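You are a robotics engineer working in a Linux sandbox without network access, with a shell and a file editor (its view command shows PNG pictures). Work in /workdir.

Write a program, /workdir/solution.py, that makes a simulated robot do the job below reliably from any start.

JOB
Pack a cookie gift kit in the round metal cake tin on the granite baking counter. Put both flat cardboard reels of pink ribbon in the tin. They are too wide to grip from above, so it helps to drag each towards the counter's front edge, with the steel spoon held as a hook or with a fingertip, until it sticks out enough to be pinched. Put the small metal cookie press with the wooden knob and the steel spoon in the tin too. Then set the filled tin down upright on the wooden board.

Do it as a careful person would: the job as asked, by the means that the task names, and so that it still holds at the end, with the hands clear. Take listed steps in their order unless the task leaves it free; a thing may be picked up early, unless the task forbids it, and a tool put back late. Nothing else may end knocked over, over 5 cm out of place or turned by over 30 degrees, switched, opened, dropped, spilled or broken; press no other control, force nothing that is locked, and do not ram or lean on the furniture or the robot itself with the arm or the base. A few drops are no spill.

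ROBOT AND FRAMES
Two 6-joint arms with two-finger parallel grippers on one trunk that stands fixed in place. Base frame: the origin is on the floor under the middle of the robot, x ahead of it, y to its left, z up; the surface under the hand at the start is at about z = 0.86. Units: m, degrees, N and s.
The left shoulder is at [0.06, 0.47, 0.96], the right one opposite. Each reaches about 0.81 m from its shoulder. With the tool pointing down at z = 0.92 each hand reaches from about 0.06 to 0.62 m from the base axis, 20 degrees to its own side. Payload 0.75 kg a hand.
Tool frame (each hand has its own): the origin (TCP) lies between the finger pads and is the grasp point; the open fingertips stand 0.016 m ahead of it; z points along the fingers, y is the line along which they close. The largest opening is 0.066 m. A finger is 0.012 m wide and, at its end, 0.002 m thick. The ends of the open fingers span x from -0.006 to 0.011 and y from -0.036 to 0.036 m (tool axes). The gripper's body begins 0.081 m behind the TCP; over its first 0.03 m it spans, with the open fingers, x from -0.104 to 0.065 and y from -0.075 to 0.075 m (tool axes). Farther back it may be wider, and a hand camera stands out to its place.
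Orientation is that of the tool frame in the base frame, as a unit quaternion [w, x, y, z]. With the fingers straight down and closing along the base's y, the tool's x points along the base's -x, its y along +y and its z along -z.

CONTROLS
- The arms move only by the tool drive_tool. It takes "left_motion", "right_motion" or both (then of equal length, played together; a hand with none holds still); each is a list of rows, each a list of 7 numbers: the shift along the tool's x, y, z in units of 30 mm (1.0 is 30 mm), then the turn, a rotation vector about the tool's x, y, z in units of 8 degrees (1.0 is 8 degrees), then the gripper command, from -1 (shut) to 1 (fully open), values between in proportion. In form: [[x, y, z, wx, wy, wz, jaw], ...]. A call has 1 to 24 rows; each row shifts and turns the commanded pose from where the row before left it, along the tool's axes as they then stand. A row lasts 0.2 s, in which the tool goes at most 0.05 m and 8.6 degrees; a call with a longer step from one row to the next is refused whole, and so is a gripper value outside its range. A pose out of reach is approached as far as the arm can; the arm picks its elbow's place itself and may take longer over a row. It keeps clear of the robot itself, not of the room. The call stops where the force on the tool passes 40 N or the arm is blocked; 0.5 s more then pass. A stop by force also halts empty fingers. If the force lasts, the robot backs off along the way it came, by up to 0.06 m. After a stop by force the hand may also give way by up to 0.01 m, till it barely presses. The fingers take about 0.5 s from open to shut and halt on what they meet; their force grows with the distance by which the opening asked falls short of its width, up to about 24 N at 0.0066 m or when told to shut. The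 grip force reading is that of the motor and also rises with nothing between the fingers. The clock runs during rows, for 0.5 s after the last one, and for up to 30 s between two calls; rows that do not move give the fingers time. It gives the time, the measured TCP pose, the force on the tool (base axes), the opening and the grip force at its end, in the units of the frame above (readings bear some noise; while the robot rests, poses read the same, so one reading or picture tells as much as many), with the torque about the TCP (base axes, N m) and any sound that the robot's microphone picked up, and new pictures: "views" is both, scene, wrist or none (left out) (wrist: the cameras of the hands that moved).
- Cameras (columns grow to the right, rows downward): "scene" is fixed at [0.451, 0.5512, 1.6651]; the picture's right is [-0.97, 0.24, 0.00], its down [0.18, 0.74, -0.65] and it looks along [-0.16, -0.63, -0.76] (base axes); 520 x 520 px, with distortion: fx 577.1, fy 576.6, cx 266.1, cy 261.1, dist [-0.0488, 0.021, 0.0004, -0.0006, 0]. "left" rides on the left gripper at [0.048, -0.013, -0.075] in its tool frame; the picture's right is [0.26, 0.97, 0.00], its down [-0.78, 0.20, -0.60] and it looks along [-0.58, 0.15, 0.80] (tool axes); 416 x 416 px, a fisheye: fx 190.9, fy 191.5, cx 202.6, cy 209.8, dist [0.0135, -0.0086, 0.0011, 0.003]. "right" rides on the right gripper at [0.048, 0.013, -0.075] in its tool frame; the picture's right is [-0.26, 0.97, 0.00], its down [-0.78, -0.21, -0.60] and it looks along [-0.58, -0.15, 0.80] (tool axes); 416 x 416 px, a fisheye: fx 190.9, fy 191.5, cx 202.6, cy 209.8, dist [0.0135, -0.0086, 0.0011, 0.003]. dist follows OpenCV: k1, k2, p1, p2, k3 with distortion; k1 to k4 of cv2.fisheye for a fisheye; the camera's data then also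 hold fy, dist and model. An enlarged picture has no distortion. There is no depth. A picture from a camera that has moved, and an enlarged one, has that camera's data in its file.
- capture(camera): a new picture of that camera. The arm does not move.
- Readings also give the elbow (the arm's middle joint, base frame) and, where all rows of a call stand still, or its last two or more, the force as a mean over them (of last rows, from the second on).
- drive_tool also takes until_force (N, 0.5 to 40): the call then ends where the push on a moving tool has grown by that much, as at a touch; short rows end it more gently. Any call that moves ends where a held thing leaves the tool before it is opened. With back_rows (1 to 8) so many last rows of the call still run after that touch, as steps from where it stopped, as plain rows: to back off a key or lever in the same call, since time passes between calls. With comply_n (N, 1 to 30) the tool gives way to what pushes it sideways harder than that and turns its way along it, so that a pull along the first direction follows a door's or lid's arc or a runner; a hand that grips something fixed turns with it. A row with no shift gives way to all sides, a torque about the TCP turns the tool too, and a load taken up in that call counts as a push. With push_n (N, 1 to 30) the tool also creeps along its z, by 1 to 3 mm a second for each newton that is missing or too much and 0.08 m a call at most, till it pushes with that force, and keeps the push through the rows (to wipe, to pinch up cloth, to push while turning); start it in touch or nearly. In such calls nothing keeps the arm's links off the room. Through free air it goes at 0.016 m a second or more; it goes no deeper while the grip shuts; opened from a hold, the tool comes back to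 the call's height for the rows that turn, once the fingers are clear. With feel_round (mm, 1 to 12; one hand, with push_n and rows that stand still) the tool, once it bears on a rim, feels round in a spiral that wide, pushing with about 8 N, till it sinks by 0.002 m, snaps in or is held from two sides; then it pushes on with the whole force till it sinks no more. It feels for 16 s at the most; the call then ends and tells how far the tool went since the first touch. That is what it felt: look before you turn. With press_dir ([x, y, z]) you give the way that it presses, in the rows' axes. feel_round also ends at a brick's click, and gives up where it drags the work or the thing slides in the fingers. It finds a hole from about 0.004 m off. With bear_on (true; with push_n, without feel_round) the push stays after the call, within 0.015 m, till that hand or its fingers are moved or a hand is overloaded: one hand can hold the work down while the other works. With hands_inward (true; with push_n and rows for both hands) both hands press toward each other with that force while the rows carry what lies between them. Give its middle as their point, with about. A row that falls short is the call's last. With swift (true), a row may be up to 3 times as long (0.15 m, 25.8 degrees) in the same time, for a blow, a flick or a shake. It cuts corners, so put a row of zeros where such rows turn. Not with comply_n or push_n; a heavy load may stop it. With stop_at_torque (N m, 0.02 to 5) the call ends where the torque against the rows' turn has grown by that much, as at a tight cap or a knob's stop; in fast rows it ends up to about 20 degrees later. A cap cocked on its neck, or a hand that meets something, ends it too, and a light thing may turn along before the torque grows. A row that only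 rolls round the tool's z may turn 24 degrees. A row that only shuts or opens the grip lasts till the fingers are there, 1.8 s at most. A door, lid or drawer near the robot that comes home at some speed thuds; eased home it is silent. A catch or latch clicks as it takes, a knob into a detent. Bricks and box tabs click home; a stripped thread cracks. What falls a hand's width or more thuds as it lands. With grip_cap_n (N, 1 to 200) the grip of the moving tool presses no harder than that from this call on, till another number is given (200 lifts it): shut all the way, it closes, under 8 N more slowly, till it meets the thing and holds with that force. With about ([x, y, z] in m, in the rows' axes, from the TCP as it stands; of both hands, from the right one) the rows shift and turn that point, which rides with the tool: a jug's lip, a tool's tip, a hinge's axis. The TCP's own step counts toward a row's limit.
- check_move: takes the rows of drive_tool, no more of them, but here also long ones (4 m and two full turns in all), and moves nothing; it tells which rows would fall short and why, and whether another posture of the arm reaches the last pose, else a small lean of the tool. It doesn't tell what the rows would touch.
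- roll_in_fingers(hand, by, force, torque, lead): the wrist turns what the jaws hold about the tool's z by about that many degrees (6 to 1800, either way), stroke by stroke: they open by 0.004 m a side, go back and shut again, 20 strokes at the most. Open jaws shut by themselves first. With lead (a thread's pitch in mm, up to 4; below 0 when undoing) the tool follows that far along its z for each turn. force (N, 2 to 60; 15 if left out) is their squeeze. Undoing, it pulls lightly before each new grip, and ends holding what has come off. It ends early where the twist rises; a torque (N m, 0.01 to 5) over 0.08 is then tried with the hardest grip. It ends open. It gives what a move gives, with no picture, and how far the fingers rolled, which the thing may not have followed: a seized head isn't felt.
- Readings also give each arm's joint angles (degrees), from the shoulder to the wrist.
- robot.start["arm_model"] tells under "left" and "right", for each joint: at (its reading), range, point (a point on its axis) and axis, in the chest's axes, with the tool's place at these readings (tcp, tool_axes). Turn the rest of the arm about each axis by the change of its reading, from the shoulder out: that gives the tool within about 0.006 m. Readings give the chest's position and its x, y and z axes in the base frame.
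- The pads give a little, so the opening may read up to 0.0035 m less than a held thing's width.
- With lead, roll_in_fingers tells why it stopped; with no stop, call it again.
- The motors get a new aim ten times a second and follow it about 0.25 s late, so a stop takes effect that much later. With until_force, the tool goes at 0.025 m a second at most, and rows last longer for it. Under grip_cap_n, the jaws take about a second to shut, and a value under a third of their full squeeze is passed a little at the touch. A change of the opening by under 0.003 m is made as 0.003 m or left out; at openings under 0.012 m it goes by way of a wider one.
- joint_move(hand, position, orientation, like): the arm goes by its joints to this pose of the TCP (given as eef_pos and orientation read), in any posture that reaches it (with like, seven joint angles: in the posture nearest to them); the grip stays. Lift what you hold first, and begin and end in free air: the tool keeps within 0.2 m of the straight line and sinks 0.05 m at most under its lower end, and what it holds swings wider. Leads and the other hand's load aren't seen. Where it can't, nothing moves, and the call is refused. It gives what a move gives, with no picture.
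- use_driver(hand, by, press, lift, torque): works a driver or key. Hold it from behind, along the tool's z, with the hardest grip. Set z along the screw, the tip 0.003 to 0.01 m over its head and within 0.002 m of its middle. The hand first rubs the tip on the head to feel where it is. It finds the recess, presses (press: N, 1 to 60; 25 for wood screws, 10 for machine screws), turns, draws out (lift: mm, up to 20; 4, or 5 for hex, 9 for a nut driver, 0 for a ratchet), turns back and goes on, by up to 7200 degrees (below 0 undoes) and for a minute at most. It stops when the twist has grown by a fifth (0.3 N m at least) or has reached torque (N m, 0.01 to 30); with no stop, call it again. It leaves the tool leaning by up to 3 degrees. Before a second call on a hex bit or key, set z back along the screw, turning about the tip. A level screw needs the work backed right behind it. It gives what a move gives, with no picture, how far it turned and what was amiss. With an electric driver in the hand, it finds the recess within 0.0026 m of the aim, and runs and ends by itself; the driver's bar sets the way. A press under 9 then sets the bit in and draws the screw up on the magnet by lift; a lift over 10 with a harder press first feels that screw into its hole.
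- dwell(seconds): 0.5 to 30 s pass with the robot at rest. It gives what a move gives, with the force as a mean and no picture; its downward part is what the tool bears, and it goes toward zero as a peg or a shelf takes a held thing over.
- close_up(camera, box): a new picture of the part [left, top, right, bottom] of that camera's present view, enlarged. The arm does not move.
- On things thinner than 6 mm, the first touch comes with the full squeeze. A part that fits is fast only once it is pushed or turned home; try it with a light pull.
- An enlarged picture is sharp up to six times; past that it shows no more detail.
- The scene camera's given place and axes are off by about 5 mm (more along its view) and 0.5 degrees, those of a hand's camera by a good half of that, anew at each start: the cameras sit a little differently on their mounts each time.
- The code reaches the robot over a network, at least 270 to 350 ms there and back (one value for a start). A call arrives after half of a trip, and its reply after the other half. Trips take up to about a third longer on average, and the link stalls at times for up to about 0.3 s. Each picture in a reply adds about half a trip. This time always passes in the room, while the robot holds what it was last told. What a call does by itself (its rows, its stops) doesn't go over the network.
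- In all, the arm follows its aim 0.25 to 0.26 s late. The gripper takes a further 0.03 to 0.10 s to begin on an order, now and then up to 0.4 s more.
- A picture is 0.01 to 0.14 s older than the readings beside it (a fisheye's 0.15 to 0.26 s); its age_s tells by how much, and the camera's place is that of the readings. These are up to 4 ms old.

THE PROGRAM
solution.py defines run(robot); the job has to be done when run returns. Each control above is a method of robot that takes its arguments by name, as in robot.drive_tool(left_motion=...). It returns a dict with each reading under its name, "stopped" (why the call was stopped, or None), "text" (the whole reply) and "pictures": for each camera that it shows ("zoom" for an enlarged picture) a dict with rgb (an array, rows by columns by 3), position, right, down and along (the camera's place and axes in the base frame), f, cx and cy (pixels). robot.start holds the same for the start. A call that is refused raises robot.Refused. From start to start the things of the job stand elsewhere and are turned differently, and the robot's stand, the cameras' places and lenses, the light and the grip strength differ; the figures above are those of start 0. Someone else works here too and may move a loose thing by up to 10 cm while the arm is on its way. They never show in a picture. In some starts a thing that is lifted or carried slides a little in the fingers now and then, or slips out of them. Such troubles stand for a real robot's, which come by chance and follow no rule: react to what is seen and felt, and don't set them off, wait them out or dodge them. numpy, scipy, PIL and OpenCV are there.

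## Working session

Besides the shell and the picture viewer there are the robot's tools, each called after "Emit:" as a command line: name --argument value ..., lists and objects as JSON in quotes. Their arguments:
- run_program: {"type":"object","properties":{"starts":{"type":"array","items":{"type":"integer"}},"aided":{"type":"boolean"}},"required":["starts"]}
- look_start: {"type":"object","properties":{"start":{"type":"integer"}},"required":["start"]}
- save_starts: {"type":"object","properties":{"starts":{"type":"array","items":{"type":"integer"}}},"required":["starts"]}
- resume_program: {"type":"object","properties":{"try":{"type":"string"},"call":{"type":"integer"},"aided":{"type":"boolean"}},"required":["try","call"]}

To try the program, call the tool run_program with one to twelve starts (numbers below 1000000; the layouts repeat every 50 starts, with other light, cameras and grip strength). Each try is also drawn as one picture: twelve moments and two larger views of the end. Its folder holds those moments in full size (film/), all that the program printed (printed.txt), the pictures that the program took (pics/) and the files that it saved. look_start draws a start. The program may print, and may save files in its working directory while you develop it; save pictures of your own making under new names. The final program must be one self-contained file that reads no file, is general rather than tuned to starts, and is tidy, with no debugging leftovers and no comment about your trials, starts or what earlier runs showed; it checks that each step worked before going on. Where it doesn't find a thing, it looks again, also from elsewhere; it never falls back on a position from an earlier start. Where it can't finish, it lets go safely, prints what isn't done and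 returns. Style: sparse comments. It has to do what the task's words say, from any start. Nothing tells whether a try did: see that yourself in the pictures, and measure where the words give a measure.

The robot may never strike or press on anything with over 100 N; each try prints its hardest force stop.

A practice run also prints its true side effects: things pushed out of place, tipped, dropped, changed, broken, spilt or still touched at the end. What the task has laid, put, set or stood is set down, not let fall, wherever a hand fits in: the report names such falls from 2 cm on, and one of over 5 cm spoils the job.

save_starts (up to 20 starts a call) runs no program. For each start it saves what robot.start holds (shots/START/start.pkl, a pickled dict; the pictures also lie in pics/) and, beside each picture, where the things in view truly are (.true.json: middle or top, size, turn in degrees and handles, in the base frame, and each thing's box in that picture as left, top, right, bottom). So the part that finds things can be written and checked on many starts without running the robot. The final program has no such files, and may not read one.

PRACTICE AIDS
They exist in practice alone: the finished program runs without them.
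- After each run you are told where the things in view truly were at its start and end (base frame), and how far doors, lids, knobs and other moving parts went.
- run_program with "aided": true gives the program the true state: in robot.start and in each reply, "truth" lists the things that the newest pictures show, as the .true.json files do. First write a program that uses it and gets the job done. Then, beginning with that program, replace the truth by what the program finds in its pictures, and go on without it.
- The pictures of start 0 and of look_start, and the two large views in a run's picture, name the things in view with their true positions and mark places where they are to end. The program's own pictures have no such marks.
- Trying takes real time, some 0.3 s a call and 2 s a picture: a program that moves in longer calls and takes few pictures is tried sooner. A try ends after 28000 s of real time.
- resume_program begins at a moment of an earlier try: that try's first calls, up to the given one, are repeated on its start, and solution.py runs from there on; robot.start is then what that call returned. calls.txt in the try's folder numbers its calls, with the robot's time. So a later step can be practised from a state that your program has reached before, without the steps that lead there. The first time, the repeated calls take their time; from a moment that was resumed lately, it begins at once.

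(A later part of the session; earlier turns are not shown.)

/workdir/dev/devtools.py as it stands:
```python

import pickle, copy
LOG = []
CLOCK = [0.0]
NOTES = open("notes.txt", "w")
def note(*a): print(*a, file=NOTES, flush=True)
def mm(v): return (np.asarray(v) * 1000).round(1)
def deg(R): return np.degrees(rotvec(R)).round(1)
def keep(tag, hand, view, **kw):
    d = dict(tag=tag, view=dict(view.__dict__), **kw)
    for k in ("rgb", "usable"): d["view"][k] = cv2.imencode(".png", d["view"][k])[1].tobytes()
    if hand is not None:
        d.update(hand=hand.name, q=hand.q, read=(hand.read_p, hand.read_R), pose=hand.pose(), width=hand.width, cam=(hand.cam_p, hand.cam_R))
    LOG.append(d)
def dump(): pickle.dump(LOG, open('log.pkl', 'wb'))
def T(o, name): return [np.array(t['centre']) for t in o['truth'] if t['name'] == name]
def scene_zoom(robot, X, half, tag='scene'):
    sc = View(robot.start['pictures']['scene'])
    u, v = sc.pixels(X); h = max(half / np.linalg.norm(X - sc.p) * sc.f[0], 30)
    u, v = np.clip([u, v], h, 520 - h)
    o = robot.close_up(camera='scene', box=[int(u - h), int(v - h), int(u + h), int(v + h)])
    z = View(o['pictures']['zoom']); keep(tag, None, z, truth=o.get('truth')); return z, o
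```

```bash
cd /workdir && cat build.sh build_final.sh dev/ed.py dev/inject.py dev/n.sh
```

```text
#!/bin/sh
cd /workdir; cat src/00_head.py dev/devtools.py $(ls src/*.py | tail -n +2) $1 > solution.py; python3 -m py_compile solution.py
#!/bin/sh
cd /workdir; cat src/*.py | grep -v '#DEV$' > ${1:-solution.py}; python3 -m py_compile ${1:-solution.py}
def sub(p,a,b,n=1):
    p='/workdir/src/'+p; s=open(p).read(); assert a in s,(p,a); open(p,'w').write(s.replace(a,b) if n==0 else s.replace(a,b,n))
def cut(p,a,b,new):
    p='/workdir/src/'+p; s=open(p).read(); i=s.index(a); j=s.index(b,i) if b else len(s); open(p,'w').write(s[:i]+new+s[j:])
H,V,F,RM,A,HD,S,J='00_head.py 10_view.py 15_find.py 17_room.py 20_arm.py 25_hand.py 30_job.py 40_steps.py'.split()


_drive = Hand.drive
_state = dict(calls=0, seen=collections.Counter(), kind=None)
_PLAN = {("reel", 1): (1, 3), ("reel", 3): (3, 3), ("press", 1): (2, 2), ("tin", 1): (4, 3), ("spoon", 1): (2, 7)}
def _injected(self, rows, **options):
    if self.load is None:
        if _state["kind"] and _state.get("hand") is self: _state["kind"] = None
        return _drive(self, rows, **options)
    if _state["kind"] is None:
        size = np.ptp(self.load, axis=0).max()
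        kind = "press" if size < 0.066 else "reel" if size < 0.1 else "spoon" if len(self.load) < 30 else "tin"
        _state["seen"][kind] += 1
        _state.update(kind=kind, calls=0, hand=self)
    if self is not _state["hand"]: return _drive(self, rows, **options)
    _state["calls"] += 1
    key = _state["kind"], _state["seen"][_state["kind"]]
    call, row = _PLAN.get(key, (999, 0))
    if _state["calls"] < call or len(rows) < row + 2: return _drive(self, rows, **options)
    del _PLAN[key]
    keep_n = min(row + 2, len(rows))
    for r in rows[keep_n:][::-1]:
        self.aim_R = self.aim_R @ cv2.Rodrigues(np.radians(np.array(r[3:6]) * 8))[0].T
        self.aim_p = self.aim_p - self.aim_R @ np.array(r[:3]) * 0.03
    jaw = float(2 * (self.width + 0.012) / MAX_OPEN - 1)
    _drive(self, [r[:6] + [jaw if i >= row - 1 else r[6]] for i, r in enumerate(rows[:keep_n])])
    reply = _drive(self, [[0.0] * 6 + [-1.0]])
    note("INJECTED", key, self.pose()[0].round(3), self.width)
    print("injected", key, self.pose()[0].round(3), self.width)
    if self.width < 0.0005: self.stopped = "the held thing left the tool"
    return reply
Hand.drive = _injected
#!/bin/sh
# usage: n.sh RUN [from] [to] : notes without routine moves
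grep -n "" /workdir/runs/$1/notes.txt | sed -n "${2:-1},${3:-9999}p" | grep -v " move \| jaws " | sed 's/np.float64//g; s/np.int64//g; s/array//g; s/ hidden.*//; s/  */ /g' | cut -c1-${W:-210}
```

```bash
cd /workdir && sed -n 318,372p src/40_steps.py; cat src/30_job.py
```

```text
            places += [(0.8 * reel.xy + 0.2 * self.tin.xy, 0.003) for reel in self.reels if self.in_tin(reel.xy)]

        def room(option):
            (xy, free), yaw = option
            pose = self.knob_pose(xy, tool_frame(yaw, lean))
            poses = pose, raised(pose, 0.078)
            return min(free + 0.002, hand.room(obstacles, poses, 0.04)) if hand.at_ease(*poses[1], spare) else -1

        enough = np.inf if stacked else min(rooms.max(), 0.008) + 0.001
        best = choose(itertools.product(places, facing(hand, self.tin.xy, 135)), room, enough, 0.004)
        note("press down", hand.name, lean, spare, mm(rooms.max()), best, best and mm(room(best)))  #DEV
        if best:
            pose = self.knob_pose(best[0][0], tool_frame(best[1], lean))
            return [raised(pose, 0.078), pose]

    def plan_press(self, stacked, spare):
        obstacles = self.obstacles(self.press)
        for lean, hand in itertools.product((0, 10, 18, 26, 34), self.hands):
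            def room(R):
                pose = self.knob_pose(self.press.xy, R)
                poses = pose, backed(pose, 0.06), raised(pose, 0.03)
                return hand.room(obstacles, poses, 0.044) if hand.at_ease(*poses[2], spare) else -1

            R = choose([tool_frame(yaw, lean) for yaw in facing(hand, self.press.xy, 90)], room, 0.012, 0.006)
            if R is not None and self.plan_press_down(hand, lean, stacked, spare):
                return hand, lean, R, spare

    def pack_press(self):
        self.make_room(PRESS_R)
        press, stacked = self.press, self.floor_spots(PRESS_R)[1].max() < 0.003
        plan = self.plan_press(stacked, 21)
        if plan is None and self.bring_tin_near():
            return
        plan = plan or self.plan_press(stacked, 9) or self.plan_press(True, 9)
        if plan is None:
            raise Trouble("the press is out of reach")
        hand, lean, R, spare = plan
        note("press", hand.name, lean, spare)  #DEV
        self.go(hand, *backed(self.knob_pose(press.xy, R), 0.06))
        self.confirm(hand, press)
        pose = self.knob_pose(press.xy, R)
        self.close_on(hand, pose, 0.044, backed(pose, 0.03))
        self.check_hold(hand, "press", 0.01, 0.027)
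        self.take(hand, pose, cylinder_points(at(press.xy, self.support(press.xy) + STAR_H / 2), UP, PRESS_R, STAR_H))
        self.press = None
        hand.follow([raised(pose, 0.03)], 0.01)
        _, down = self.over_tin(hand, lambda: self.plan_press_down(hand, lean, False, spare)
                                or self.plan_press_down(hand, lean, False, 5)
                                or self.plan_press_down(hand, lean, True, 5))
        self.check_hold(hand, "press", 0.01, 0.027)
        hand.reach(*raised(down, 0.068))
        hand.reach(*raised(down, 0.028), 0.012)
        hand.follow([raised(down, -0.001)], 0.006)
        self.let_go(hand, down, 0.04)
        self.press = Thing(down[0] + down[1] @ (FINGERTIP - 0.009 * UP), 0)


# ---------------------------------------------------------------- what is where

def spoon_outline():
    """Points of the spoon's underside; its x axis runs from its middle to its bowl."""
    bowl = AROUND[::30] * [BOWL_L / 2, BOWL_W / 2, 0] + [(SPOON_L - BOWL_L) / 2, 0, -0.002]
    return np.vstack([bowl, np.linspace([-SPOON_L / 2, 0, 0], [SPOON_L / 2 - BOWL_L, 0, 0], 14)])


class Scene:
    """What the cameras have shown of the counter."""
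    PARK = np.array([0.10, 0.27, 1.12])
    # Places to look from: x, y, z and lean. The left hand takes those with y > 0.
    ROUND = [(0.30, 0.15, 1.08, 0), (0.42, 0.06, 1.06, 18), (0.33, 0.07, 1.08, 0),
             (0.36, -0.30, 1.08, 0), (0.47, -0.18, 1.06, 12), (0.34, -0.08, 1.08, 0)]
    WIDER = [(0.27, 0.27, 1.03, 0), (0.40, 0.14, 1.02, 10), (0.52, 0.03, 1.02, 35), (0.27, 0.03, 1.01, 0),
             (0.42, -0.04, 1.02, 12), (0.55, -0.12, 1.04, 28), (0.45, -0.33, 1.04, 0), (0.28, -0.20, 1.01, 0)]

    def __init__(self, robot):
        self.robot = robot
        self.counter = Counter()
        self.hands = self.right, self.left = [Hand(robot, name, self.counter) for name in ("right", "left")]
        self.edge = self.clutter = self.tin = self.board = self.press = self.spoon = self.view = None
        self.reels, self.leaps = [], []
        self.spoon_taken = False

    def things(self):
        return [thing for thing in (self.tin, self.board, self.press, self.spoon, *self.reels) if thing]

    def complete(self):
        return len(self.things()) == 6

    def name_of(self, thing):
        return next((name for name in ("tin", "board", "press", "spoon") if getattr(self, name) is thing), "reel")

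    def in_tin(self, xy):
        return self.tin is not None and apart(xy, self.tin.xy) < TIN_R

    def contents(self):
        return [thing for thing in (*self.reels, self.press, self.spoon) if thing and self.in_tin(thing.xy)]

    def on_board(self, xy, inset=0.0):
        if self.board is None:
            return False
        along, across = np.abs(at(xy - self.board.xy, 0) @ turn(UP, self.board.yaw))[:2]
        return bool(along < BOARD_L / 2 - inset and across < BOARD_W / 2 - inset)

    def ground(self, xy):
        return TOP + BOARD_H * self.on_board(xy)

    def level(self, xy):
        """The height of the counter, the board or the tin's floor at a place."""
        return self.ground(self.tin.xy) + TIN_FLOOR if self.in_tin(xy) else self.ground(xy)

    def tin_foot(self):
        return at(self.tin.xy, self.ground(self.tin.xy))

    def support(self, xy):
        return self.level(xy) + REEL_H * any(apart(xy, reel.xy) < REEL_R for reel in self.reels)

    def shift_tin(self, xy, turned=0.0):
        for thing in self.contents():
            thing.xy = xy + turn(UP, turned)[:2, :2] @ (thing.xy - self.tin.xy)
            thing.yaw, thing.sure = thing.yaw + turned, 0
        self.tin.xy = np.array(xy)

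    def prisms(self, *without):
        prisms = [prism(reel.xy, self.level(reel.xy) + REEL_H, REEL_R) for reel in self.reels if reel not in without]
        if self.tin and self.tin not in without:
            prisms.append(prism(self.tin.xy, self.ground(self.tin.xy) + TIN_H, TIN_R, hollow=True))
        if self.board and self.board not in without:
            prisms.append(prism(self.board.xy, TOP + BOARD_H, 0, (BOARD_L / 2, BOARD_W / 2), self.board.yaw))
        if self.press and self.press not in without:
            xy, base = self.press.xy, self.support(self.press.xy)
            prisms += [prism(xy, base + STAR_H, PRESS_R), prism(xy, base + PRESS_H, KNOB_R)]
        if self.spoon and self.spoon not in without:
            xy, yaw = self.spoon.xy, self.spoon.yaw
            for s, radius in ((0.065, BOWL_W / 2), (0.02, 0.006), (-0.015, 0.006), (-0.05, 0.006), (-0.08, 0.006)):
                top = self.level(xy) + 0.008 + self.in_tin(xy) * (0.044 - 0.25 * s)
                prisms.append(prism(xy + s * heading(yaw)[:2], top, radius, (0.012, 0), yaw))
        return prisms

    def obstacles(self, *without, counter=True):
        prisms = self.prisms(*without) + [prism((-0.1, 0), 0.81, 0, (0.27, 0.62))]
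        if counter:
            yaw = -np.degrees(np.arctan(self.edge[1]))
            prisms.append(prism(at((self.edge(0), 0), 0) + 0.5 * heading(yaw), TOP, 0, (0.5, 2), yaw))
        return Obstacles(prisms, self.clutter)

    def move(self, hand, p, R, *without):
        if self.clutter:
            hand.travel(self.obstacles(*without), p, R)
        else:
            hand.follow([(p, R)], 0.04)

    def park(self, hand):
        place = self.PARK * [1, hand.side, 1]
        if distance(hand.pose()[0], place) > 0.04:
            self.move(hand, place, DOWN)

    def go(self, hand, p, R, *without):
        self.park(self.left if hand is self.right else self.right)
        self.move(hand, p, R, *without)

    def map_counter(self):
        scene = View(self.robot.start["pictures"]["scene"])
        self.counter.add(scene, 0.3)
        for hands in ((), self.hands):
            for hand in hands:
                self.park(hand)
            for y in (-0.22, 0.12):
                middle = np.array([0.41, y, TOP])
                half = min(0.27 * scene.f[0] / distance(middle, scene.p), scene.size / 2)
                u, v = np.clip(scene.pixels(middle), half, scene.size - half)
                box = [int(u - half), int(v - half), int(u + half), int(v + half)]
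                self.counter.add(View(self.robot.close_up(camera="scene", box=box)["pictures"]["zoom"]))

    def look_from(self, stops):
        views = []
        for x, y, z, lean in stops:
            hand = self.left if y > 0 else self.right
            pose = np.array([x, y, z]), tool_frame(-25 * hand.side * (lean > 0), lean)
            if self.clutter and hand.gap(self.obstacles(), *pose) < 0.01:
                continue
            self.go(hand, *pose)
            view = hand.look()
            if not self.clutter:
                hand.open_views.append(view)
            if view.located:
                views.append(view)
                if not self.clutter:
                    self.counter.add(view)
        return views

    def plausible(self, sightings):
        """Without the reflections in the tin's wall, and the faint look-alikes in the board's grain."""
        return [t for t in sightings if not 0.066 < apart(t.xy, self.tin.xy) < 0.108
                and (t.sure > 0.33 or self.in_tin(t.xy) or not self.on_board(t.xy, -0.025))]

    def take_stock(self, views):
        """Find everything anew. Only what was put in the tin, and the board under it, may stay hidden."""
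        def sightings(least, find, *more):
            return sorted((t for view in views for t in find(view, *more) if t.sure > least), key=lambda t: -t.sure)

        def likeliest(found, packed, count, spacing):
            def rank(t):
                return (t.sure if t in found else 0) + 0.2 * any(apart(t.xy, other.xy) < 0.025 for other in packed)

            kept = []
            for thing in sorted(found + packed, key=rank, reverse=True):
                if all(apart(thing.xy, other.xy) > spacing for other in kept):
                    kept.append(thing)
            return kept[:count]

        board = next(iter(sightings(1.25, find_board)), None)
        self.board = board or self.board
        tin = next(iter(sightings(0.035, find_tin, self.ground)), None)
        if tin is None:
            return False
        if self.tin:
            self.shift_tin(tin.xy)
        self.tin, packed = tin, self.contents()
        if board is None:
            shows = [board_shows(view, self.board, self.tin_foot()) for view in views] if self.board else [False]
            if True not in shows and False in shows:
                boards = sightings(0.2, find_board, self.tin_foot())
                self.board = next((b for b in boards if apart(b.xy, tin.xy) < BOARD_L or b.sure > 0.75), None)
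        reels = self.plausible(sightings(0.1, find_reels, self.level))
        if self.press in packed:
            reels = [reel for reel in reels if apart(reel.xy, self.press.xy) > PRESS_R]
        self.reels = likeliest(reels, [reel for reel in self.reels if reel in packed], 2, 0.04)
        presses = self.plausible(sightings(0.09, find_press, self.support))
        self.press = next(iter(likeliest(presses, [self.press] * (self.press in packed), 1, 0.04)), None)
        inside = sightings(0, find_spoon_in_tin, self.tin_foot()) if self.spoon_taken else []
        inside += [self.spoon] * (self.spoon in packed)
        outside = sightings(0.6 if inside else 0.35, find_spoon, self.edge, self.tin_foot(), self.press)
        self.spoon = next(iter([t for t in outside if t.sure > 0.5 or t.xy[0] < 0.55] + inside), None)
        note("survey", self.edge.c, [(self.name_of(t), t.xy.round(4), round(t.sure, 2), round(t.yaw)) for t in self.things()])  #DEV
        return self.complete()

    def survey(self):
        """Look over the whole counter with both hands, and from more places if anything is missing."""
        if not self.clutter:
            self.map_counter()
        views = []
        for stops in (self.ROUND, self.WIDER):
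            views += self.look_from(stops)
            self.edge = self.edge or find_edge(views)
            complete = self.edge and self.take_stock(views)
            if self.edge and self.tin and not self.clutter:
                self.clutter = Clutter(views, self.edge, Obstacles(self.prisms() + [prism(self.tin.xy, TOP, TIN_R)]))
                LOG.append(dict(tag="clutter", height=self.clutter.height))  #DEV
                for hand in self.hands:
                    hand.calibrate()
            if complete:
                return
        if not self.clutter:
            raise Trouble("the tin or the counter's edge is not to be seen")

    def observe(self, hand):
        """Look, and bring up to date what is in view. Returns the things that were seen."""
        view = self.view = hand.look()
        seen, packed = [], self.contents()

        def update(things, sightings, clearly):
            pairs = itertools.product(filter(None, things), sightings)
            for thing, sighting in sorted(pairs, key=lambda pair: apart(pair[0].xy, pair[1].xy)):
                gone = apart(thing.xy, sighting.xy)
                doubtful = sighting.sure < max(0.3, 1.5 * thing.sure) or hand.load is not None
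                leeway = 0.03 if thing in packed and doubtful else 0.125
                # Nothing is moved to the same place twice: that would be a look-alike.
                if sighting.sure < clearly or any(apart(sighting.xy, xy) < 0.015 for xy in self.leaps):
                    leeway = 0.012 if sighting.sure < clearly else 0.025
                if thing in seen or sighting not in sightings or gone > leeway:
                    continue
                if gone > 0.025:
                    self.leaps.append(sighting.xy)
                sightings.remove(sighting)
                seen.append(thing)
                if sighting.sure > 0.6 * thing.sure or (gone > 0.007 and sighting.sure > clearly):
                    if thing is self.tin and gone > 0.004:
                        self.shift_tin(sighting.xy)
                    thing.xy, thing.yaw, thing.sure = sighting.xy, sighting.yaw, sighting.sure
                note("  seen", self.name_of(thing), sighting.xy.round(4), round(sighting.yaw), round(sighting.sure, 2), "gone", mm(gone))  #DEV

        update([self.board], [board for board in find_board(view) if board.sure > 1.25], 0)
        update([self.tin], find_tin(view, self.ground, self.tin), 0.06)
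        update(self.reels, self.plausible(find_reels(view, self.level)), 0.12)
        update([self.press], self.plausible(find_press(view, self.support)), 0.15)
        if self.spoon and not self.in_tin(self.spoon.xy):
            spoons = find_spoon(view, self.edge, self.tin_foot(), self.press)
            update([self.spoon], [spoon for spoon in spoons if spoon.sure > 0.3], 0.55)
        return seen

    def look_down_on(self, hand, thing, height):
        obstacles, now = self.obstacles(), hand.pose()[1]

        def pose(R):
            aside = height * (-UP - unit(R @ [-0.08, 0, 1])) * [1, 1, 0]
            return at(thing.xy, TOP + height) + aside - R @ hand.cam_p, R

        def cost(angles):
            R = tool_frame(*angles)
            return angles[1] + 0.1 * degrees_between(now, R) + 25 * (not hand.at_ease(*pose(R), 28))

        options = sorted(itertools.product(range(-60, 61, 30), range(0, 41, 10), (0, -90, 90)), key=cost)
        poses = [pose(tool_frame(*angles)) for angles in options]
        view = choose(poses, lambda pose: hand.gap(obstacles, *pose, load=hand.load), 0.02, 0.005)
        if view is None:
            return []
        self.go(hand, *view)
        return self.observe(hand)

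    def find_again(self, hand, thing):
        for height in (0.23, 0.30):
            seen = self.look_down_on(hand, thing, height)
            if thing in seen:
                return seen
        raise Trouble("the %s is not to be seen" % self.name_of(thing))

    def confirm(self, hand, thing, within=0.008):
        """Look from where the hand stands, and go on only if all lies where it was expected."""
        before, yaw = [(other, other.xy) for other in self.things()], thing.yaw
        here = hand.pose()
        seen = self.observe(hand)
        if thing is self.tin:
            seen += [thing for other, xy in before if other in seen and self.in_tin(xy) and apart(xy, other.xy) < 0.005]
        elsewhere = thing not in seen
        if elsewhere:
            self.find_again(hand, thing)
        for other, xy in before:
            if apart(xy, other.xy) > (within if other is thing else 0.025):
                raise Moved("the %s has moved" % self.name_of(other))
        if thing is self.spoon and abs(wrap(thing.yaw - yaw)) > 8:
            raise Moved("the spoon has turned")
        if elsewhere:
            self.go(hand, *here)
            self.view = hand.look()
```

```bash
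cd /workdir && cat src/00_head.py src/17_room.py src/20_arm.py src/25_hand.py
```

```text
"""Pack two ribbon reels, a cookie press and a spoon in a cake tin, and set the tin on the board."""
import collections
import contextlib
import functools
import itertools

import cv2
import numpy as np
from scipy.ndimage import distance_transform_edt, map_coordinates
from scipy.optimize import least_squares, minimize
from scipy.spatial.transform import Rotation

TOP = 0.86
UP = np.array([0.0, 0.0, 1.0])
DOWN = np.diag([-1.0, 1.0, -1.0])
MAX_OPEN = 0.066
TIP = 0.016
FINGERTIP = np.array([0.003, 0.0, TIP])

REEL_R, REEL_H, RIBBON_R = 0.036, 0.022, 0.0315
TIN_R, TIN_FOOT, TIN_INSIDE, TIN_H, TIN_FLOOR = 0.090, 0.085, 0.082, 0.060, 0.003
RIM_OVER_TIP = 0.034
PRESS_R, PRESS_H, STAR_H, KNOB_R = 0.030, 0.040, 0.012, 0.011
SPOON_L, BOWL_L, BOWL_W = 0.19, 0.06, 0.04
BOARD_L, BOARD_W, BOARD_H = 0.23, 0.14, 0.012


class Trouble(Exception):
    """A step did not work out."""


class Moved(Trouble):
    """A thing is not where the step was planned for."""


def unit(v):
    v = np.asarray(v, float)
    return v / np.linalg.norm(v, axis=-1, keepdims=True)


def turn(axis, degrees):
    return cv2.Rodrigues(np.asarray(axis, float) * np.radians(degrees))[0]


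def rotvec(R):
    return Rotation.from_matrix(R).as_rotvec()


def heading(degrees):
    a = np.radians(degrees)
    return np.stack([np.cos(a), np.sin(a), np.zeros_like(a)], -1)


def bearing(v):
    return float(np.degrees(np.arctan2(v[1], v[0])))


def wrap(degrees):
    return (degrees + 180) % 360 - 180


def at(xy, z):
    return np.array([xy[0], xy[1], z], float)


def distance(a, b):
    return float(np.linalg.norm(np.subtract(a, b)))


def degrees_between(R0, R1):
    return float(np.degrees(np.linalg.norm(rotvec(R0.T @ R1))))


def apart(a, b):
    """The distance as seen from above."""
    return float(np.hypot(a[0] - b[0], a[1] - b[1]))


def angle_about(axis, a, b):
    a, b = a - axis * (a @ axis), b - axis * (b @ axis)
    return float(np.degrees(np.arctan2(axis @ np.cross(a, b), a @ b)))


def tool_frame(yaw, lean=0.0, roll=0.0):
    """Fingers down, then leaning toward the heading `yaw`, then rolled about themselves."""
    return turn(UP, yaw) @ turn([0, -1, 0], lean) @ DOWN @ turn(UP, roll)


def choose(options, room, enough, least):
    """The first option with enough room, else the roomiest one above `least`, else None."""
    best = None
    for option in options:
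        r = room(option)
        if r >= enough:
            return option
        if r > least:
            best, least = option, r
    return best


def blur(image, sigma):
    return cv2.GaussianBlur(image, (0, 0), sigma)


# ---------------------------------------------------------------- obstacles

def prism(xy, top, radius=0.0, half=(0.0, 0.0), yaw=0.0, hollow=False):
    """An upright body that stands on the floor: a rounded box, or with `hollow` the tin's wall."""
    return [xy[0], xy[1], np.radians(yaw), half[0], half[1], radius, top, hollow]


class Obstacles:
    def __init__(self, prisms, clutter=None):
        self.x, self.y, yaw, self.long, self.wide, self.radius, self.top, hollow = np.array(prisms, float).T
        self.cos, self.sin, self.hollow = np.cos(yaw), np.sin(yaw), hollow > 0
        self.clutter = clutter

    def gaps(self, points):
        dx, dy, rise = points[:, :1] - self.x, points[:, 1:2] - self.y, points[:, 2:] - self.top
        u = np.abs(dx * self.cos + dy * self.sin) - self.long
        v = np.abs(dy * self.cos - dx * self.sin) - self.wide
        flat = np.hypot(np.maximum(u, 0), np.maximum(v, 0)) + np.minimum(np.maximum(u, v), 0) - self.radius
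        flat = np.where(self.hollow, np.maximum(flat, -0.003 + 0.085 * np.clip(rise, -TIN_H, 0) - flat), flat)
        gaps = (np.hypot(np.maximum(flat, 0), np.maximum(rise, 0)) + np.minimum(np.maximum(flat, rise), 0)).min(1)
        return np.minimum(gaps, self.clutter.gaps(points)) if self.clutter else gaps


class Clutter:
    """All else on the counter. Space counts as free above any line of sight that ends on bare granite."""

    def __init__(self, views, edge, known):
        self.grid = Grid(0.1, 0.8, -0.6, 0.5, 0.01)
        levels = np.arange(46) * self.grid.step
        free = np.zeros(self.grid.shape + levels.shape, bool)
        for view in views:
            rgb = view.rgb * view.balance
            grain = grain_of(rgb, 0.7) * cv2.erode(view.usable, np.ones((5, 5)))
            bare = (grain > 0.5 * np.percentile(grain[grain > 0], 80)) & (np.abs(hues(blur(rgb, 2))[0]) < 0.12)
            bare = cv2.dilate(cv2.erode(bare.astype(np.uint8), np.ones((15, 15))), np.ones((11, 11)))
            for k, level in enumerate(levels[:15]):
                uv = view.pixels(self.grid.points(TOP + level)).astype(np.float32)
                free[..., k] |= cv2.remap(bare, uv[..., 0], uv[..., 1], cv2.INTER_NEAREST) > 0
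        free[..., 0] |= free[..., 1]
        height = (~np.logical_or.accumulate(free, axis=2)).sum(2).astype(np.uint8)
        floor = self.grid.points(TOP)
        cleared = known.gaps(floor.reshape(-1, 3)).reshape(self.grid.shape) < 0.015
        cleared |= floor[..., 0] < edge(floor[..., 1]) + 0.06
        for operation, size in ((cv2.MORPH_OPEN, 5), (cv2.MORPH_CLOSE, 7)):
            height = cv2.morphologyEx(height * ~cleared, operation, np.ones((size, size)))
        self.height = height * ~cleared  #DEV
        solid = np.arange(len(levels)) < (height * ~cleared)[..., None]
        # Tall things may overhang their feet, unless a line of sight passes there.
        beside = distance_transform_edt(~solid[..., 10])
        passed = cv2.morphologyEx(free[..., 8:11].any(2).astype(np.uint8), cv2.MORPH_CLOSE, np.ones((5, 5))) > 0
        for k, overhang in zip(range(7, 15), (6, 6, 6, 5, 4, 3, 3, 3)):
            solid[..., k] |= (beside <= overhang) & ~passed & ~cleared
        self.solid = solid  #DEV
        self.distance = (distance_transform_edt(~solid) - 0.5) * self.grid.step

    def gaps(self, points):
        return map_coordinates(self.distance, ((points - at(self.grid.origin, TOP)) / self.grid.step).T,
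                               order=1, mode="nearest")


# ---------------------------------------------------------------- arms

class Chain:
    """Forward and inverse kinematics of one arm, in the elbow-up posture."""
    JOINTS = [0, 1, 3, 4, 5, 6]

    def __init__(self, model, chest, chest_axes):
        B = np.array(chest_axes, float).T
        self.q0 = np.array(model["at"])[self.JOINTS]
        self.range = np.array(model["range"])[self.JOINTS]
        self.point = np.array(model["point"])[self.JOINTS] @ B.T + chest
        self.axis = unit(np.array(model["axis"])[self.JOINTS] @ B.T)
        self.p0 = B @ model["tcp"] + chest
        self.R0 = Rotation.from_matrix(B @ np.array(model["tool_axes"]).T).as_matrix()
        self.shoulder, self.elbow, self.wrist = self.point[1], self.point[2], self.point[4]
        self.upper = np.linalg.norm(self.elbow - self.shoulder)
        self.fore = np.linalg.norm(self.wrist - self.elbow)
        self.to_wrist = self.R0.T @ (self.wrist - self.p0)

    def forward(self, q):
        p, R = self.p0, self.R0
        for i in range(5, -1, -1):
            T = turn(self.axis[i], q[i] - self.q0[i])
            p, R = self.point[i] + T @ (p - self.point[i]), T @ R
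        return p, R

    def elbow_at(self, q):
        d = q - self.q0
        return self.shoulder + turn(self.axis[0], d[0]) @ turn(self.axis[1], d[1]) @ (self.elbow - self.shoulder)

    def inverse(self, p, R):
        a, S, E, W = self.axis, self.shoulder, self.elbow, self.wrist
        w = p + R @ self.to_wrist
        bend = (self.upper ** 2 + self.fore ** 2 - (w - S) @ (w - S)) / (2 * self.upper * self.fore)
        if abs(bend) >= 1:
            return None
        d1 = angle_about(a[0], W - S, w - S)
        now = angle_about(a[2], S - E, W - E)
        d3 = np.sign(now) * np.degrees(np.arccos(bend)) - now
        T1, T3 = turn(a[0], d1), turn(a[2], d3)
        d2 = angle_about(a[1], E + T3 @ (W - E) - S, T1.T @ (w - S))
        M = (T1 @ turn(a[1], d2) @ T3).T @ R @ self.R0.T
        now = angle_about(a[4], a[3], a[5])
        d5 = np.sign(now) * np.degrees(np.arccos(np.clip(a[3] @ M @ a[5], -1, 1))) - now
        T5 = turn(a[4], d5)
        d4 = angle_about(a[3], T5 @ a[5], M @ a[5])
        d6 = angle_about(a[5], a[4], (turn(a[3], d4) @ T5).T @ M @ a[4])
        return wrap(self.q0 + [d1, d2, d3, d4, d5, d6])

    def margin(self, q):
        """Degrees left to the nearest joint limit, stretched or folded elbow, or straight wrist."""
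        if q is None:
            return -90.0
        return float(min((q - self.range[:, 0]).min(), (self.range[:, 1] - q).min(),
                         0.65 * (q[2] - 12), 2 * (166 - q[2]), 0.6 * (q[4] - 12)))


def finger_corners(width, side):
    """The corners of one finger's sections from the tip backward, in tool axes: (section, corner, xyz)."""
    sections = [(TIP, -0.0012, 0.0082, 0.0, 0.002), (-0.005, -0.009, 0.014, 0.002, 0.014),
                (-0.045, -0.023, 0.026, 0.006, 0.027), (-0.058, -0.027, 0.031, 0.007, 0.029),
                (-0.081, -0.018, 0.024, 0.008, 0.030)]
    return np.array([[(x, side * (width / 2 + y), z) for x, y in ((x0, y0), (x1, y0), (x1, y1), (x0, y1))]
                     for z, x0, x1, y0, y1 in sections])


@functools.lru_cache(maxsize=None)
def gripper_balls(millimetres):
    """Balls that outline the gripper at an opening: rows of x, y, z and radius in tool axes."""
    balls = []
    for side in (-1, 1):
        corners = finger_corners(millimetres / 1000, side)
        for a, b in zip(corners, corners[1:]):
            for t in np.arange(0, 1, 0.008 / (a[0, 2] - b[0, 2])):
                balls += [(*corner, 0.0) for corner in a + t * (b - a)]
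    for x, y in itertools.product(np.linspace(-0.094, 0.055, 11), np.linspace(-0.065, 0.065, 10)):
        on_side = abs(y) > 0.06 or not -0.09 < x < 0.05
        balls += [(x, y, z, 0.01) for z in ((-0.091, -0.11, -0.13) if on_side else (-0.091,))]
    balls += [(0.05, y, -0.08, 0.018) for y in (-0.013, 0.013)] + [(0, 0, z, 0.05) for z in (-0.15, -0.18, -0.21)]
    return np.array(balls)


def cylinder_points(centre, axis, radius, height):
    across = np.linalg.svd([axis])[2][1:]
    ring = radius * AROUND[::max(int(0.6 / radius), 1), :2] @ across
    return np.vstack([centre + ring + h * np.asarray(axis) for h in (-height / 2, 0, height / 2)])


class Hand:
    """One arm. Poses passed in and out are true ones, in the frame of the counter's map."""
    # How far each joint trails its command while it turns up or down (degrees).
    TRAIL = np.array([[0.12, 0.68, 0.38, 0.15, 0.05, 0.2], [-0.08, -1.25, -0.42, -0.15, -0.25, -0.1]])
    # The outline of an open finger as its camera sees it.
    OUTLINE = [((-0.0211, 0.0383, -0.04), (-0.0011, 0.0329, TIP), 14),
               ((-0.0011, 0.0329, TIP), (0.0082, 0.0329, TIP), 8),
               ((0.0082, 0.0349, TIP), (0.012, 0.0469, -0.005), 12)]

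    def __init__(self, robot, name, counter):
        start = robot.start
        self.robot, self.name, self.counter = robot, name, counter
        self.side = 1 if name == "left" else -1
        self.chain = Chain(start["arm_model"][name], np.array(start["chest position"]), start["chest axes"])
        self.read(start)
        self.aim_p, self.aim_R = self.read_p, self.read_R
        self.jaw = 1.0
        self.rising, self.trim = np.ones(6, bool), np.zeros(6)
        self.stopped = None
        self.load = self.put_back = None
        view = View(start["pictures"][name])
        self.cam_p = np.array([0.0483, -0.0128 * self.side, -0.075])
        self.cam_R = self.read_R.T @ view.R
        self.fixes = []
        self.offsets = np.zeros(9)
        self.rest_p, self.rest_R = np.zeros(3), np.eye(3)
        self.open_views = [view]
        self.calibrate()

    def read(self, reply):
        w, x, y, z = reply[self.name + "_orientation"]
        self.read_p = np.array(reply[self.name + "_eef_pos"], float)
        self.read_R = Rotation.from_quat([x, y, z, w]).as_matrix()
        self.q = np.array(reply[self.name + "_joint angles"], float)[Chain.JOINTS]
        self.width = reply[self.name + "_grip_width"]
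        self.squeeze = reply[self.name + "_gripper_force"]
        self.force = np.array(reply[self.name + "_force"], float)

    def calibrate(self):
        """Find where the camera sits on the hand, from the outline of the open fingers."""
        view = self.open_views[0]
        grey = blur(log_grey(np.mean([v.rgb for v in self.open_views], 0)), 0.7)
        points, along, sides = [], [], []
        for side, (a, b, n) in itertools.product((-1, 1), self.OUTLINE):
            a, b = np.multiply(a, [1, side, 1]), np.multiply(b, [1, side, 1])
            points += [a + (b - a) * (k + 0.8) / (n + 0.6) for k in range(n)]
            along += [0.01 * (b - a)] * n
            sides += [side] * n
        points, along, sides = np.array(points), np.array(along), np.array(sides)

        def contrast(cam, gap):
            c = points - cam[..., None, :]
            uv = view.pixels_local(c @ self.cam_R)
            e = unit(view.pixels_local((c + along) @ self.cam_R) - uv)
            out = gap * sides[:, None] * np.stack([e[..., 1], -e[..., 0]], -1)
            a, b = (map_coordinates(grey, np.moveaxis(u[..., ::-1], -1, 0), order=1) for u in (uv + out, uv - out))
            return np.tanh(2 * (a - b)).mean(-1) + 0.3 * (a - b).mean(-1)

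        steps = np.arange(-10, 10.1, 1.25) * 1e-3
        tries = [0.0483, -0.0128 * self.side, -0.075] + np.array(list(itertools.product(steps, steps, steps)))
        best = tries[contrast(tries, 2.0).argmax()] * 1e3
        self.cam_p = 1e-3 * minimize(lambda c: -contrast(c * 1e-3, 1.2), best, method="Nelder-Mead", options={
            "xatol": 0.05, "fatol": 1e-3, "initial_simplex": best + np.vstack([np.zeros(3), np.eye(3)])}).x
        note(self.name, "camera", mm(self.cam_p), contrast(self.cam_p, 1.2))  #DEV
        if self.fixes:
            self._learn()

    def _error(self, q, offsets):
        p0, R0 = self.chain.forward(q)
        p1, R1 = self.chain.forward(q + offsets[:6])
        return p1 - p0 + offsets[6:], R1 @ R0.T

    def pose(self):
        dp, dR = self._error(self.q, self.offsets)
        return self.read_p + dp + self.rest_p, self.rest_R @ dR @ self.read_R

    def as_read(self, p, R):
        q = self.chain.inverse(p, R)
        dp, dR = self._error(self.q if q is None else q - self.offsets[:6], self.offsets)
        return p - dp - self.rest_p, dR.T @ self.rest_R.T @ R

    def _learn(self):
        """Fit joint offsets to the camera poses found so far, and keep what is left over at the last one."""
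        prior = np.array([2.0] * 6 + [0.008] * 3)
        scale = np.array([0.0015] * 3 + [0.008] * 3)
        A, b = [np.diag(1 / prior)], [np.zeros(9)]
        for q, read_p, read_R, cam_p, cam_R in self.fixes[-24:]:
            R = cam_R @ self.cam_R.T
            p = cam_p - R @ self.cam_p
            dp, dR = self._error(q, self.offsets)
            J = np.zeros((6, 9))
            for i, e in enumerate(np.eye(9) * prior * 0.01):
                dp1, dR1 = self._error(q, self.offsets + e)
                J[:, i] = np.r_[dp1 - dp, cv2.Rodrigues(dR1 @ dR.T)[0].ravel()] / e[i]
            A.append(J / scale[:, None])
            b.append((np.r_[p - read_p - dp, rotvec(R @ (dR @ read_R).T)] + J @ self.offsets) / scale)
        self.offsets = np.linalg.lstsq(np.vstack(A), np.concatenate(b), rcond=None)[0]
        dp, dR = self._error(q, self.offsets)
        self.rest_p, self.rest_R = p - read_p - dp, R @ (dR @ read_R).T

    def _hide_fingers(self, view, cam_R):
        for side in (-1, 1):
            corners = finger_corners(self.width, side)
            for a, b in zip(corners, corners[1:]):
                for t in (0, 0.25, 0.5, 0.75):
                    piece = np.vstack([a + t * (b - a), a + (t + 0.25) * (b - a)])
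                    uv = view.pixels_local((piece - self.cam_p) @ cam_R)
                    cv2.fillConvexPoly(view.usable, cv2.convexHull(np.clip(uv, -5e3, 5e3).astype(np.int32)), 0)
        if self.load is not None and np.median(np.ptp(self.load, axis=0)) < 0.14:
            uv = view.pixels_local((np.vstack([self.load + [0, y, 0] for y in (-0.008, 0.008)]) - self.cam_p) @ cam_R)
            cv2.fillConvexPoly(view.usable, cv2.convexHull(uv.astype(np.int32)), 0)
        view.usable = cv2.erode(view.usable, np.ones((5, 5)))

    def look(self):
        """A picture from the hand at rest; where it shows enough granite, it also corrects the hand's pose."""
        reply = self.drive([[0.0] * 6 + [self.jaw]] * 2, views="wrist")
        view = View(reply["pictures"].get(self.name) or self.robot.capture(camera=self.name)["pictures"][self.name])
        p, R = self.pose()
        before = p, R  #DEV
        view.p, view.R = p + R @ self.cam_p, R @ self.cam_R
        self._hide_fingers(view, self.cam_R)
        view.located = self.counter.locate(view, 14 if len(self.fixes) > 1 else 40) or self.counter.locate(view, 55)
        view.adapt()
        if view.located:
            self.fixes.append((self.q, self.read_p, self.read_R, view.p, view.R))
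            self._learn()
        p, R = self.pose()  #DEV
        note(self.name, "look", len(LOG), view.located, "pos", p.round(4), "surprise", mm(p - before[0]), deg(R @ before[1].T), "hidden", mm(p - self.read_p), deg(R @ self.read_R.T))  #DEV
        keep("look", self, view, truth=reply.get("truth"))  #DEV
        return view

    def drive(self, rows, **options):
        for i in range(0, len(rows), 24):
            reply = self.robot.drive_tool(**{self.name + "_motion": rows[i:i + 24]}, **options)
            self.read(reply)
            self.stopped = reply["stopped"]
            if self.stopped or "short" in reply["text"]:
                note(self.name, "STOPPED", self.stopped, self.force, self.width, [(k, v) for k, v in reply.items() if not k.startswith(("left_", "right_", "chest", "text", "truth", "pictures"))])  #DEV
                self.stopped = self.stopped or "fell short"
                self.aim_p, self.aim_R = self.chain.forward(self.q + self._trail() * ("measured" not in self.stopped))
                self.trim = np.zeros(6)
                break
        return reply

    def between(self, start, end, step):
        """Poses along a straight line, rolling the way round that the last joint allows."""
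        (p0, R0), (p1, R1) = start, end
        swing = np.cross(R0[:, 2], R1[:, 2])
        size = np.degrees(np.arctan2(np.linalg.norm(swing), R0[:, 2] @ R1[:, 2]))
        axis = unit(swing + 1e-12)
        roll = angle_about(R1[:, 2], turn(axis, size) @ R0[:, 0], R1[:, 0])

        def poses(n):
            return [(p0 + t * (p1 - p0), turn(axis, t * size) @ R0 @ turn(UP, t * roll))
                    for t in np.arange(1, n + 1) / n]

        if abs(roll) > 20:
            joints = [self.chain.inverse(*pose) for pose in [start] + poses(8)]
            if np.abs(np.diff([q[5] for q in joints if q is not None])).max(initial=0) > 180:
                roll -= np.sign(roll) * 360
        return poses(int(np.ceil(max(np.linalg.norm(p1 - p0) / step, np.hypot(size, roll) / min(7.0, 300 * step), 1))))

    def _trail(self):
        return np.where(self.rising, *self.TRAIL)

    def rows_through(self, poses, step):
        """Rows that lead each joint by its friction."""
        rows, here, held = [], (self.read_p, self.read_R), self.q
        for pose in poses:
            there = self.as_read(np.asarray(pose[0], float), pose[1])
            for p, R in self.between(here, there, step):
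                q = self.chain.inverse(p, R)
                if q is not None:
                    moving = np.abs(q - held) > 0.08
                    self.rising, held = np.where(moving, q > held, self.rising), np.where(moving, q, held)
                    p, R = self.chain.forward(q + self._trail() + self.trim)
                spin = rotvec(self.aim_R.T @ R)
                n = int(np.ceil(max(np.linalg.norm(p - self.aim_p) / 0.048, np.degrees(np.linalg.norm(spin)) / 8.4, 1)))
                shift = (p - self.aim_p) / n
                for _ in range(n):
                    rows.append([float(v) for v in (*self.aim_R.T @ shift / 0.03, *np.degrees(spin) / n / 8, self.jaw)])
                    self.aim_p, self.aim_R = self.aim_p + shift, self.aim_R @ cv2.Rodrigues(spin / n)[0]
            rows.append([0.0] * 6 + [self.jaw])
            here = there
        return rows[:-1]

    def follow(self, poses, step=0.03, **options):
        """Drive through the poses. On a long reach friction alone can pass for a push: go on while the arm gets on."""
        stalls = 0
        for _ in range(15):
            start = self.pose()
            corners = [start[0]] + [p for p, _ in poses]
            self.drive(self.rows_through(poses, step), **options)
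            p, R = self.pose()
            note(self.name, "move", np.round(poses[-1][0], 4), "err", mm(p - poses[-1][0]), deg(R @ poses[-1][1].T), "F", self.force, "w", self.width, self.squeeze)  #DEV
            if not self.stopped:
                return
            if "left the tool" in self.stopped:
                raise Trouble("the %s hand has lost its load" % self.name)
            detours = [distance(a, p) + distance(p, b) - distance(a, b) for a, b in zip(corners, corners[1:])]
            poses, step = poses[int(np.argmin(detours)):], min(step, 0.015)
            if len(poses) == 1 and distance(p, poses[0][0]) < 0.008 and degrees_between(R, poses[0][1]) < 4:
                return
            stalls += distance(p, start[0]) < 0.003 and degrees_between(R, start[1]) < 2
            by_friction = "force" in self.stopped and self.q[2] < 70
            if options or stalls > 2 or not (by_friction or self.stopped == "fell short"):
                break
        raise Trouble("the %s arm stopped: %s" % (self.name, self.stopped))

    def touch_down(self, p, R):
        """Lower the fingertips till they rest on what is under them, at about this pose."""
        for depth in (-0.001, 0.002, 0.005, 0.008):
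            self.follow([(p - depth * UP, R)], 0.006)
            if self.force[2] > 10 or self.pose()[0][2] < p[2] + 0.003:
                return

    def feel_sag(self):
        """In free air: take what the joints now trail beyond their friction as the sag to make up for."""
        aim = self.chain.inverse(self.aim_p, self.aim_R)
        if aim is not None:
            self.trim = aim - self.q - self._trail()
        if aim is None or np.abs(self.trim).max() > 2.5:
            note(self.name, "RESYNC", self.trim)  #DEV
            self.aim_p, self.aim_R = self.chain.forward(self.q + self._trail())
            self.trim = np.zeros(6)

    def reach(self, p, R, step=0.02, within=0.002, tries=3):
        """Go to a pose in free air, and work off what is left."""
        for _ in range(tries):
            self.follow([(p, R)], step)
            self.feel_sag()
            now_p, now_R = self.pose()
            if distance(now_p, p) < within and degrees_between(now_R, R) < 700 * within:
                break

    def joints(self, p, R):
        """What the joints would read at a pose, or None out of reach."""
        q = self.chain.inverse(p - self.offsets[6:] - self.rest_p, self.rest_R.T @ R)
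        return None if q is None else q - self.offsets[:6]

    def at_ease(self, p, R, spare=10):
        """Whether the arm reaches a pose with enough to spare for corrections."""
        return self.chain.margin(self.joints(p, R)) > spare

    def gap(self, obstacles, p, R, opening=None, load=None):
        """The least distance of arm, gripper and load from the obstacles; -1 out of reach."""
        q = self.joints(p, R)
        if self.chain.margin(q) < 5:
            return -1.0
        balls = gripper_balls(int(1000 * (self.width if opening is None else opening)))
        forearm = np.linspace(p + R @ self.chain.to_wrist, self.chain.elbow_at(q), 8)
        load = np.zeros((0, 3)) if load is None else load
        gaps = obstacles.gaps(np.vstack([p + balls[:, :3] @ R.T, forearm, p + load @ R.T]))
        return float((gaps - np.r_[balls[:, 3], np.full(8, 0.05), np.zeros(len(load))]).min())

    def room(self, obstacles, poses, opening, load=None):
        gap = 1.0
        for p, R in poses:
            gap = min(gap, self.gap(obstacles, p, R, opening, load))
            if gap < -0.012:
                break
        return gap

    def route_gap(self, obstacles, poses, least):
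        gap, before = 1.0, self.joints(*poses[0])
        for start, end in zip(poses, poses[1:]):
            for p, R in self.between(start, end, 0.02):
                q = self.joints(p, R)
                if self.chain.margin(q) < 1 and distance(p, poses[0][0]) < 0.025:
                    continue
                if self.chain.margin(q) < 1 or (before is not None and np.abs(q - before).max() > 40):
                    return -1.0
                before = q
                if self.chain.margin(q) > 5:
                    gap = min(gap, self.gap(obstacles, p, R, load=self.load))
                if gap < least:
                    return gap
        return gap

    def aside(self, pose, rise, back):
        """The pose raised, and drawn back toward the shoulder."""
        return pose[0] + rise * UP + back * unit(at(self.chain.shoulder - pose[0], 0)), pose[1]

    def travel(self, obstacles, p, R, step=0.035):
        """Go to a pose through free air, by way of raised poses where the straight way is not clear."""
        start, end = self.pose(), (np.asarray(p, float), R)
        ends = [self.gap(obstacles, *pose, load=self.load) for pose in (start, end)]
        wanted = min([0.03 if self.load is None else 0.018] + [gap - 0.003 for gap in ends if gap > -1])

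        ways = [[]]
        for rise, back in itertools.product((0.02, 0.045, 0.08, 0.13), (0.0, 0.05, 0.12)):
            a, b = self.aside(start, rise, back), self.aside(end, rise, back)
            ways += [[a], [b], [a, b]]
        for y, (rise, back) in itertools.product((0.12, 0.25), ((0.0, 0.0), (0.06, 0.03), (0.12, 0.08))):
            middle = np.array([0.27, y * self.side, 1.08]), DOWN
            ways.append([self.aside(start, rise, back), middle, self.aside(end, rise, back)])
        best, least = None, min(wanted, 0.004)
        for way in ways:
            gap = self.route_gap(obstacles, [start, *way, end], least)
            if gap >= least:
                best, least = way, gap + 0.002
                if gap >= wanted:
                    break
        if best is None:
            raise Trouble("no clear way for the %s arm" % self.name)
        self.follow([*best, end], step)
        self.feel_sag()

    def set_jaws(self, opening, rows=1):
        jaws = np.linspace(self.jaw, np.clip(2 * opening / MAX_OPEN - 1, -1, 1), rows + 1)[1:]
        self.jaw = float(jaws[-1])
        for _ in range(3):
            self.drive([[0.0] * 6 + [float(jaw)] for jaw in jaws])
            if not self.stopped:
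                break
            jaws = jaws[-1:]
        note(self.name, "jaws", opening, "w", self.width, self.squeeze, "pos", self.pose()[0].round(4), "F", self.force)  #DEV
```

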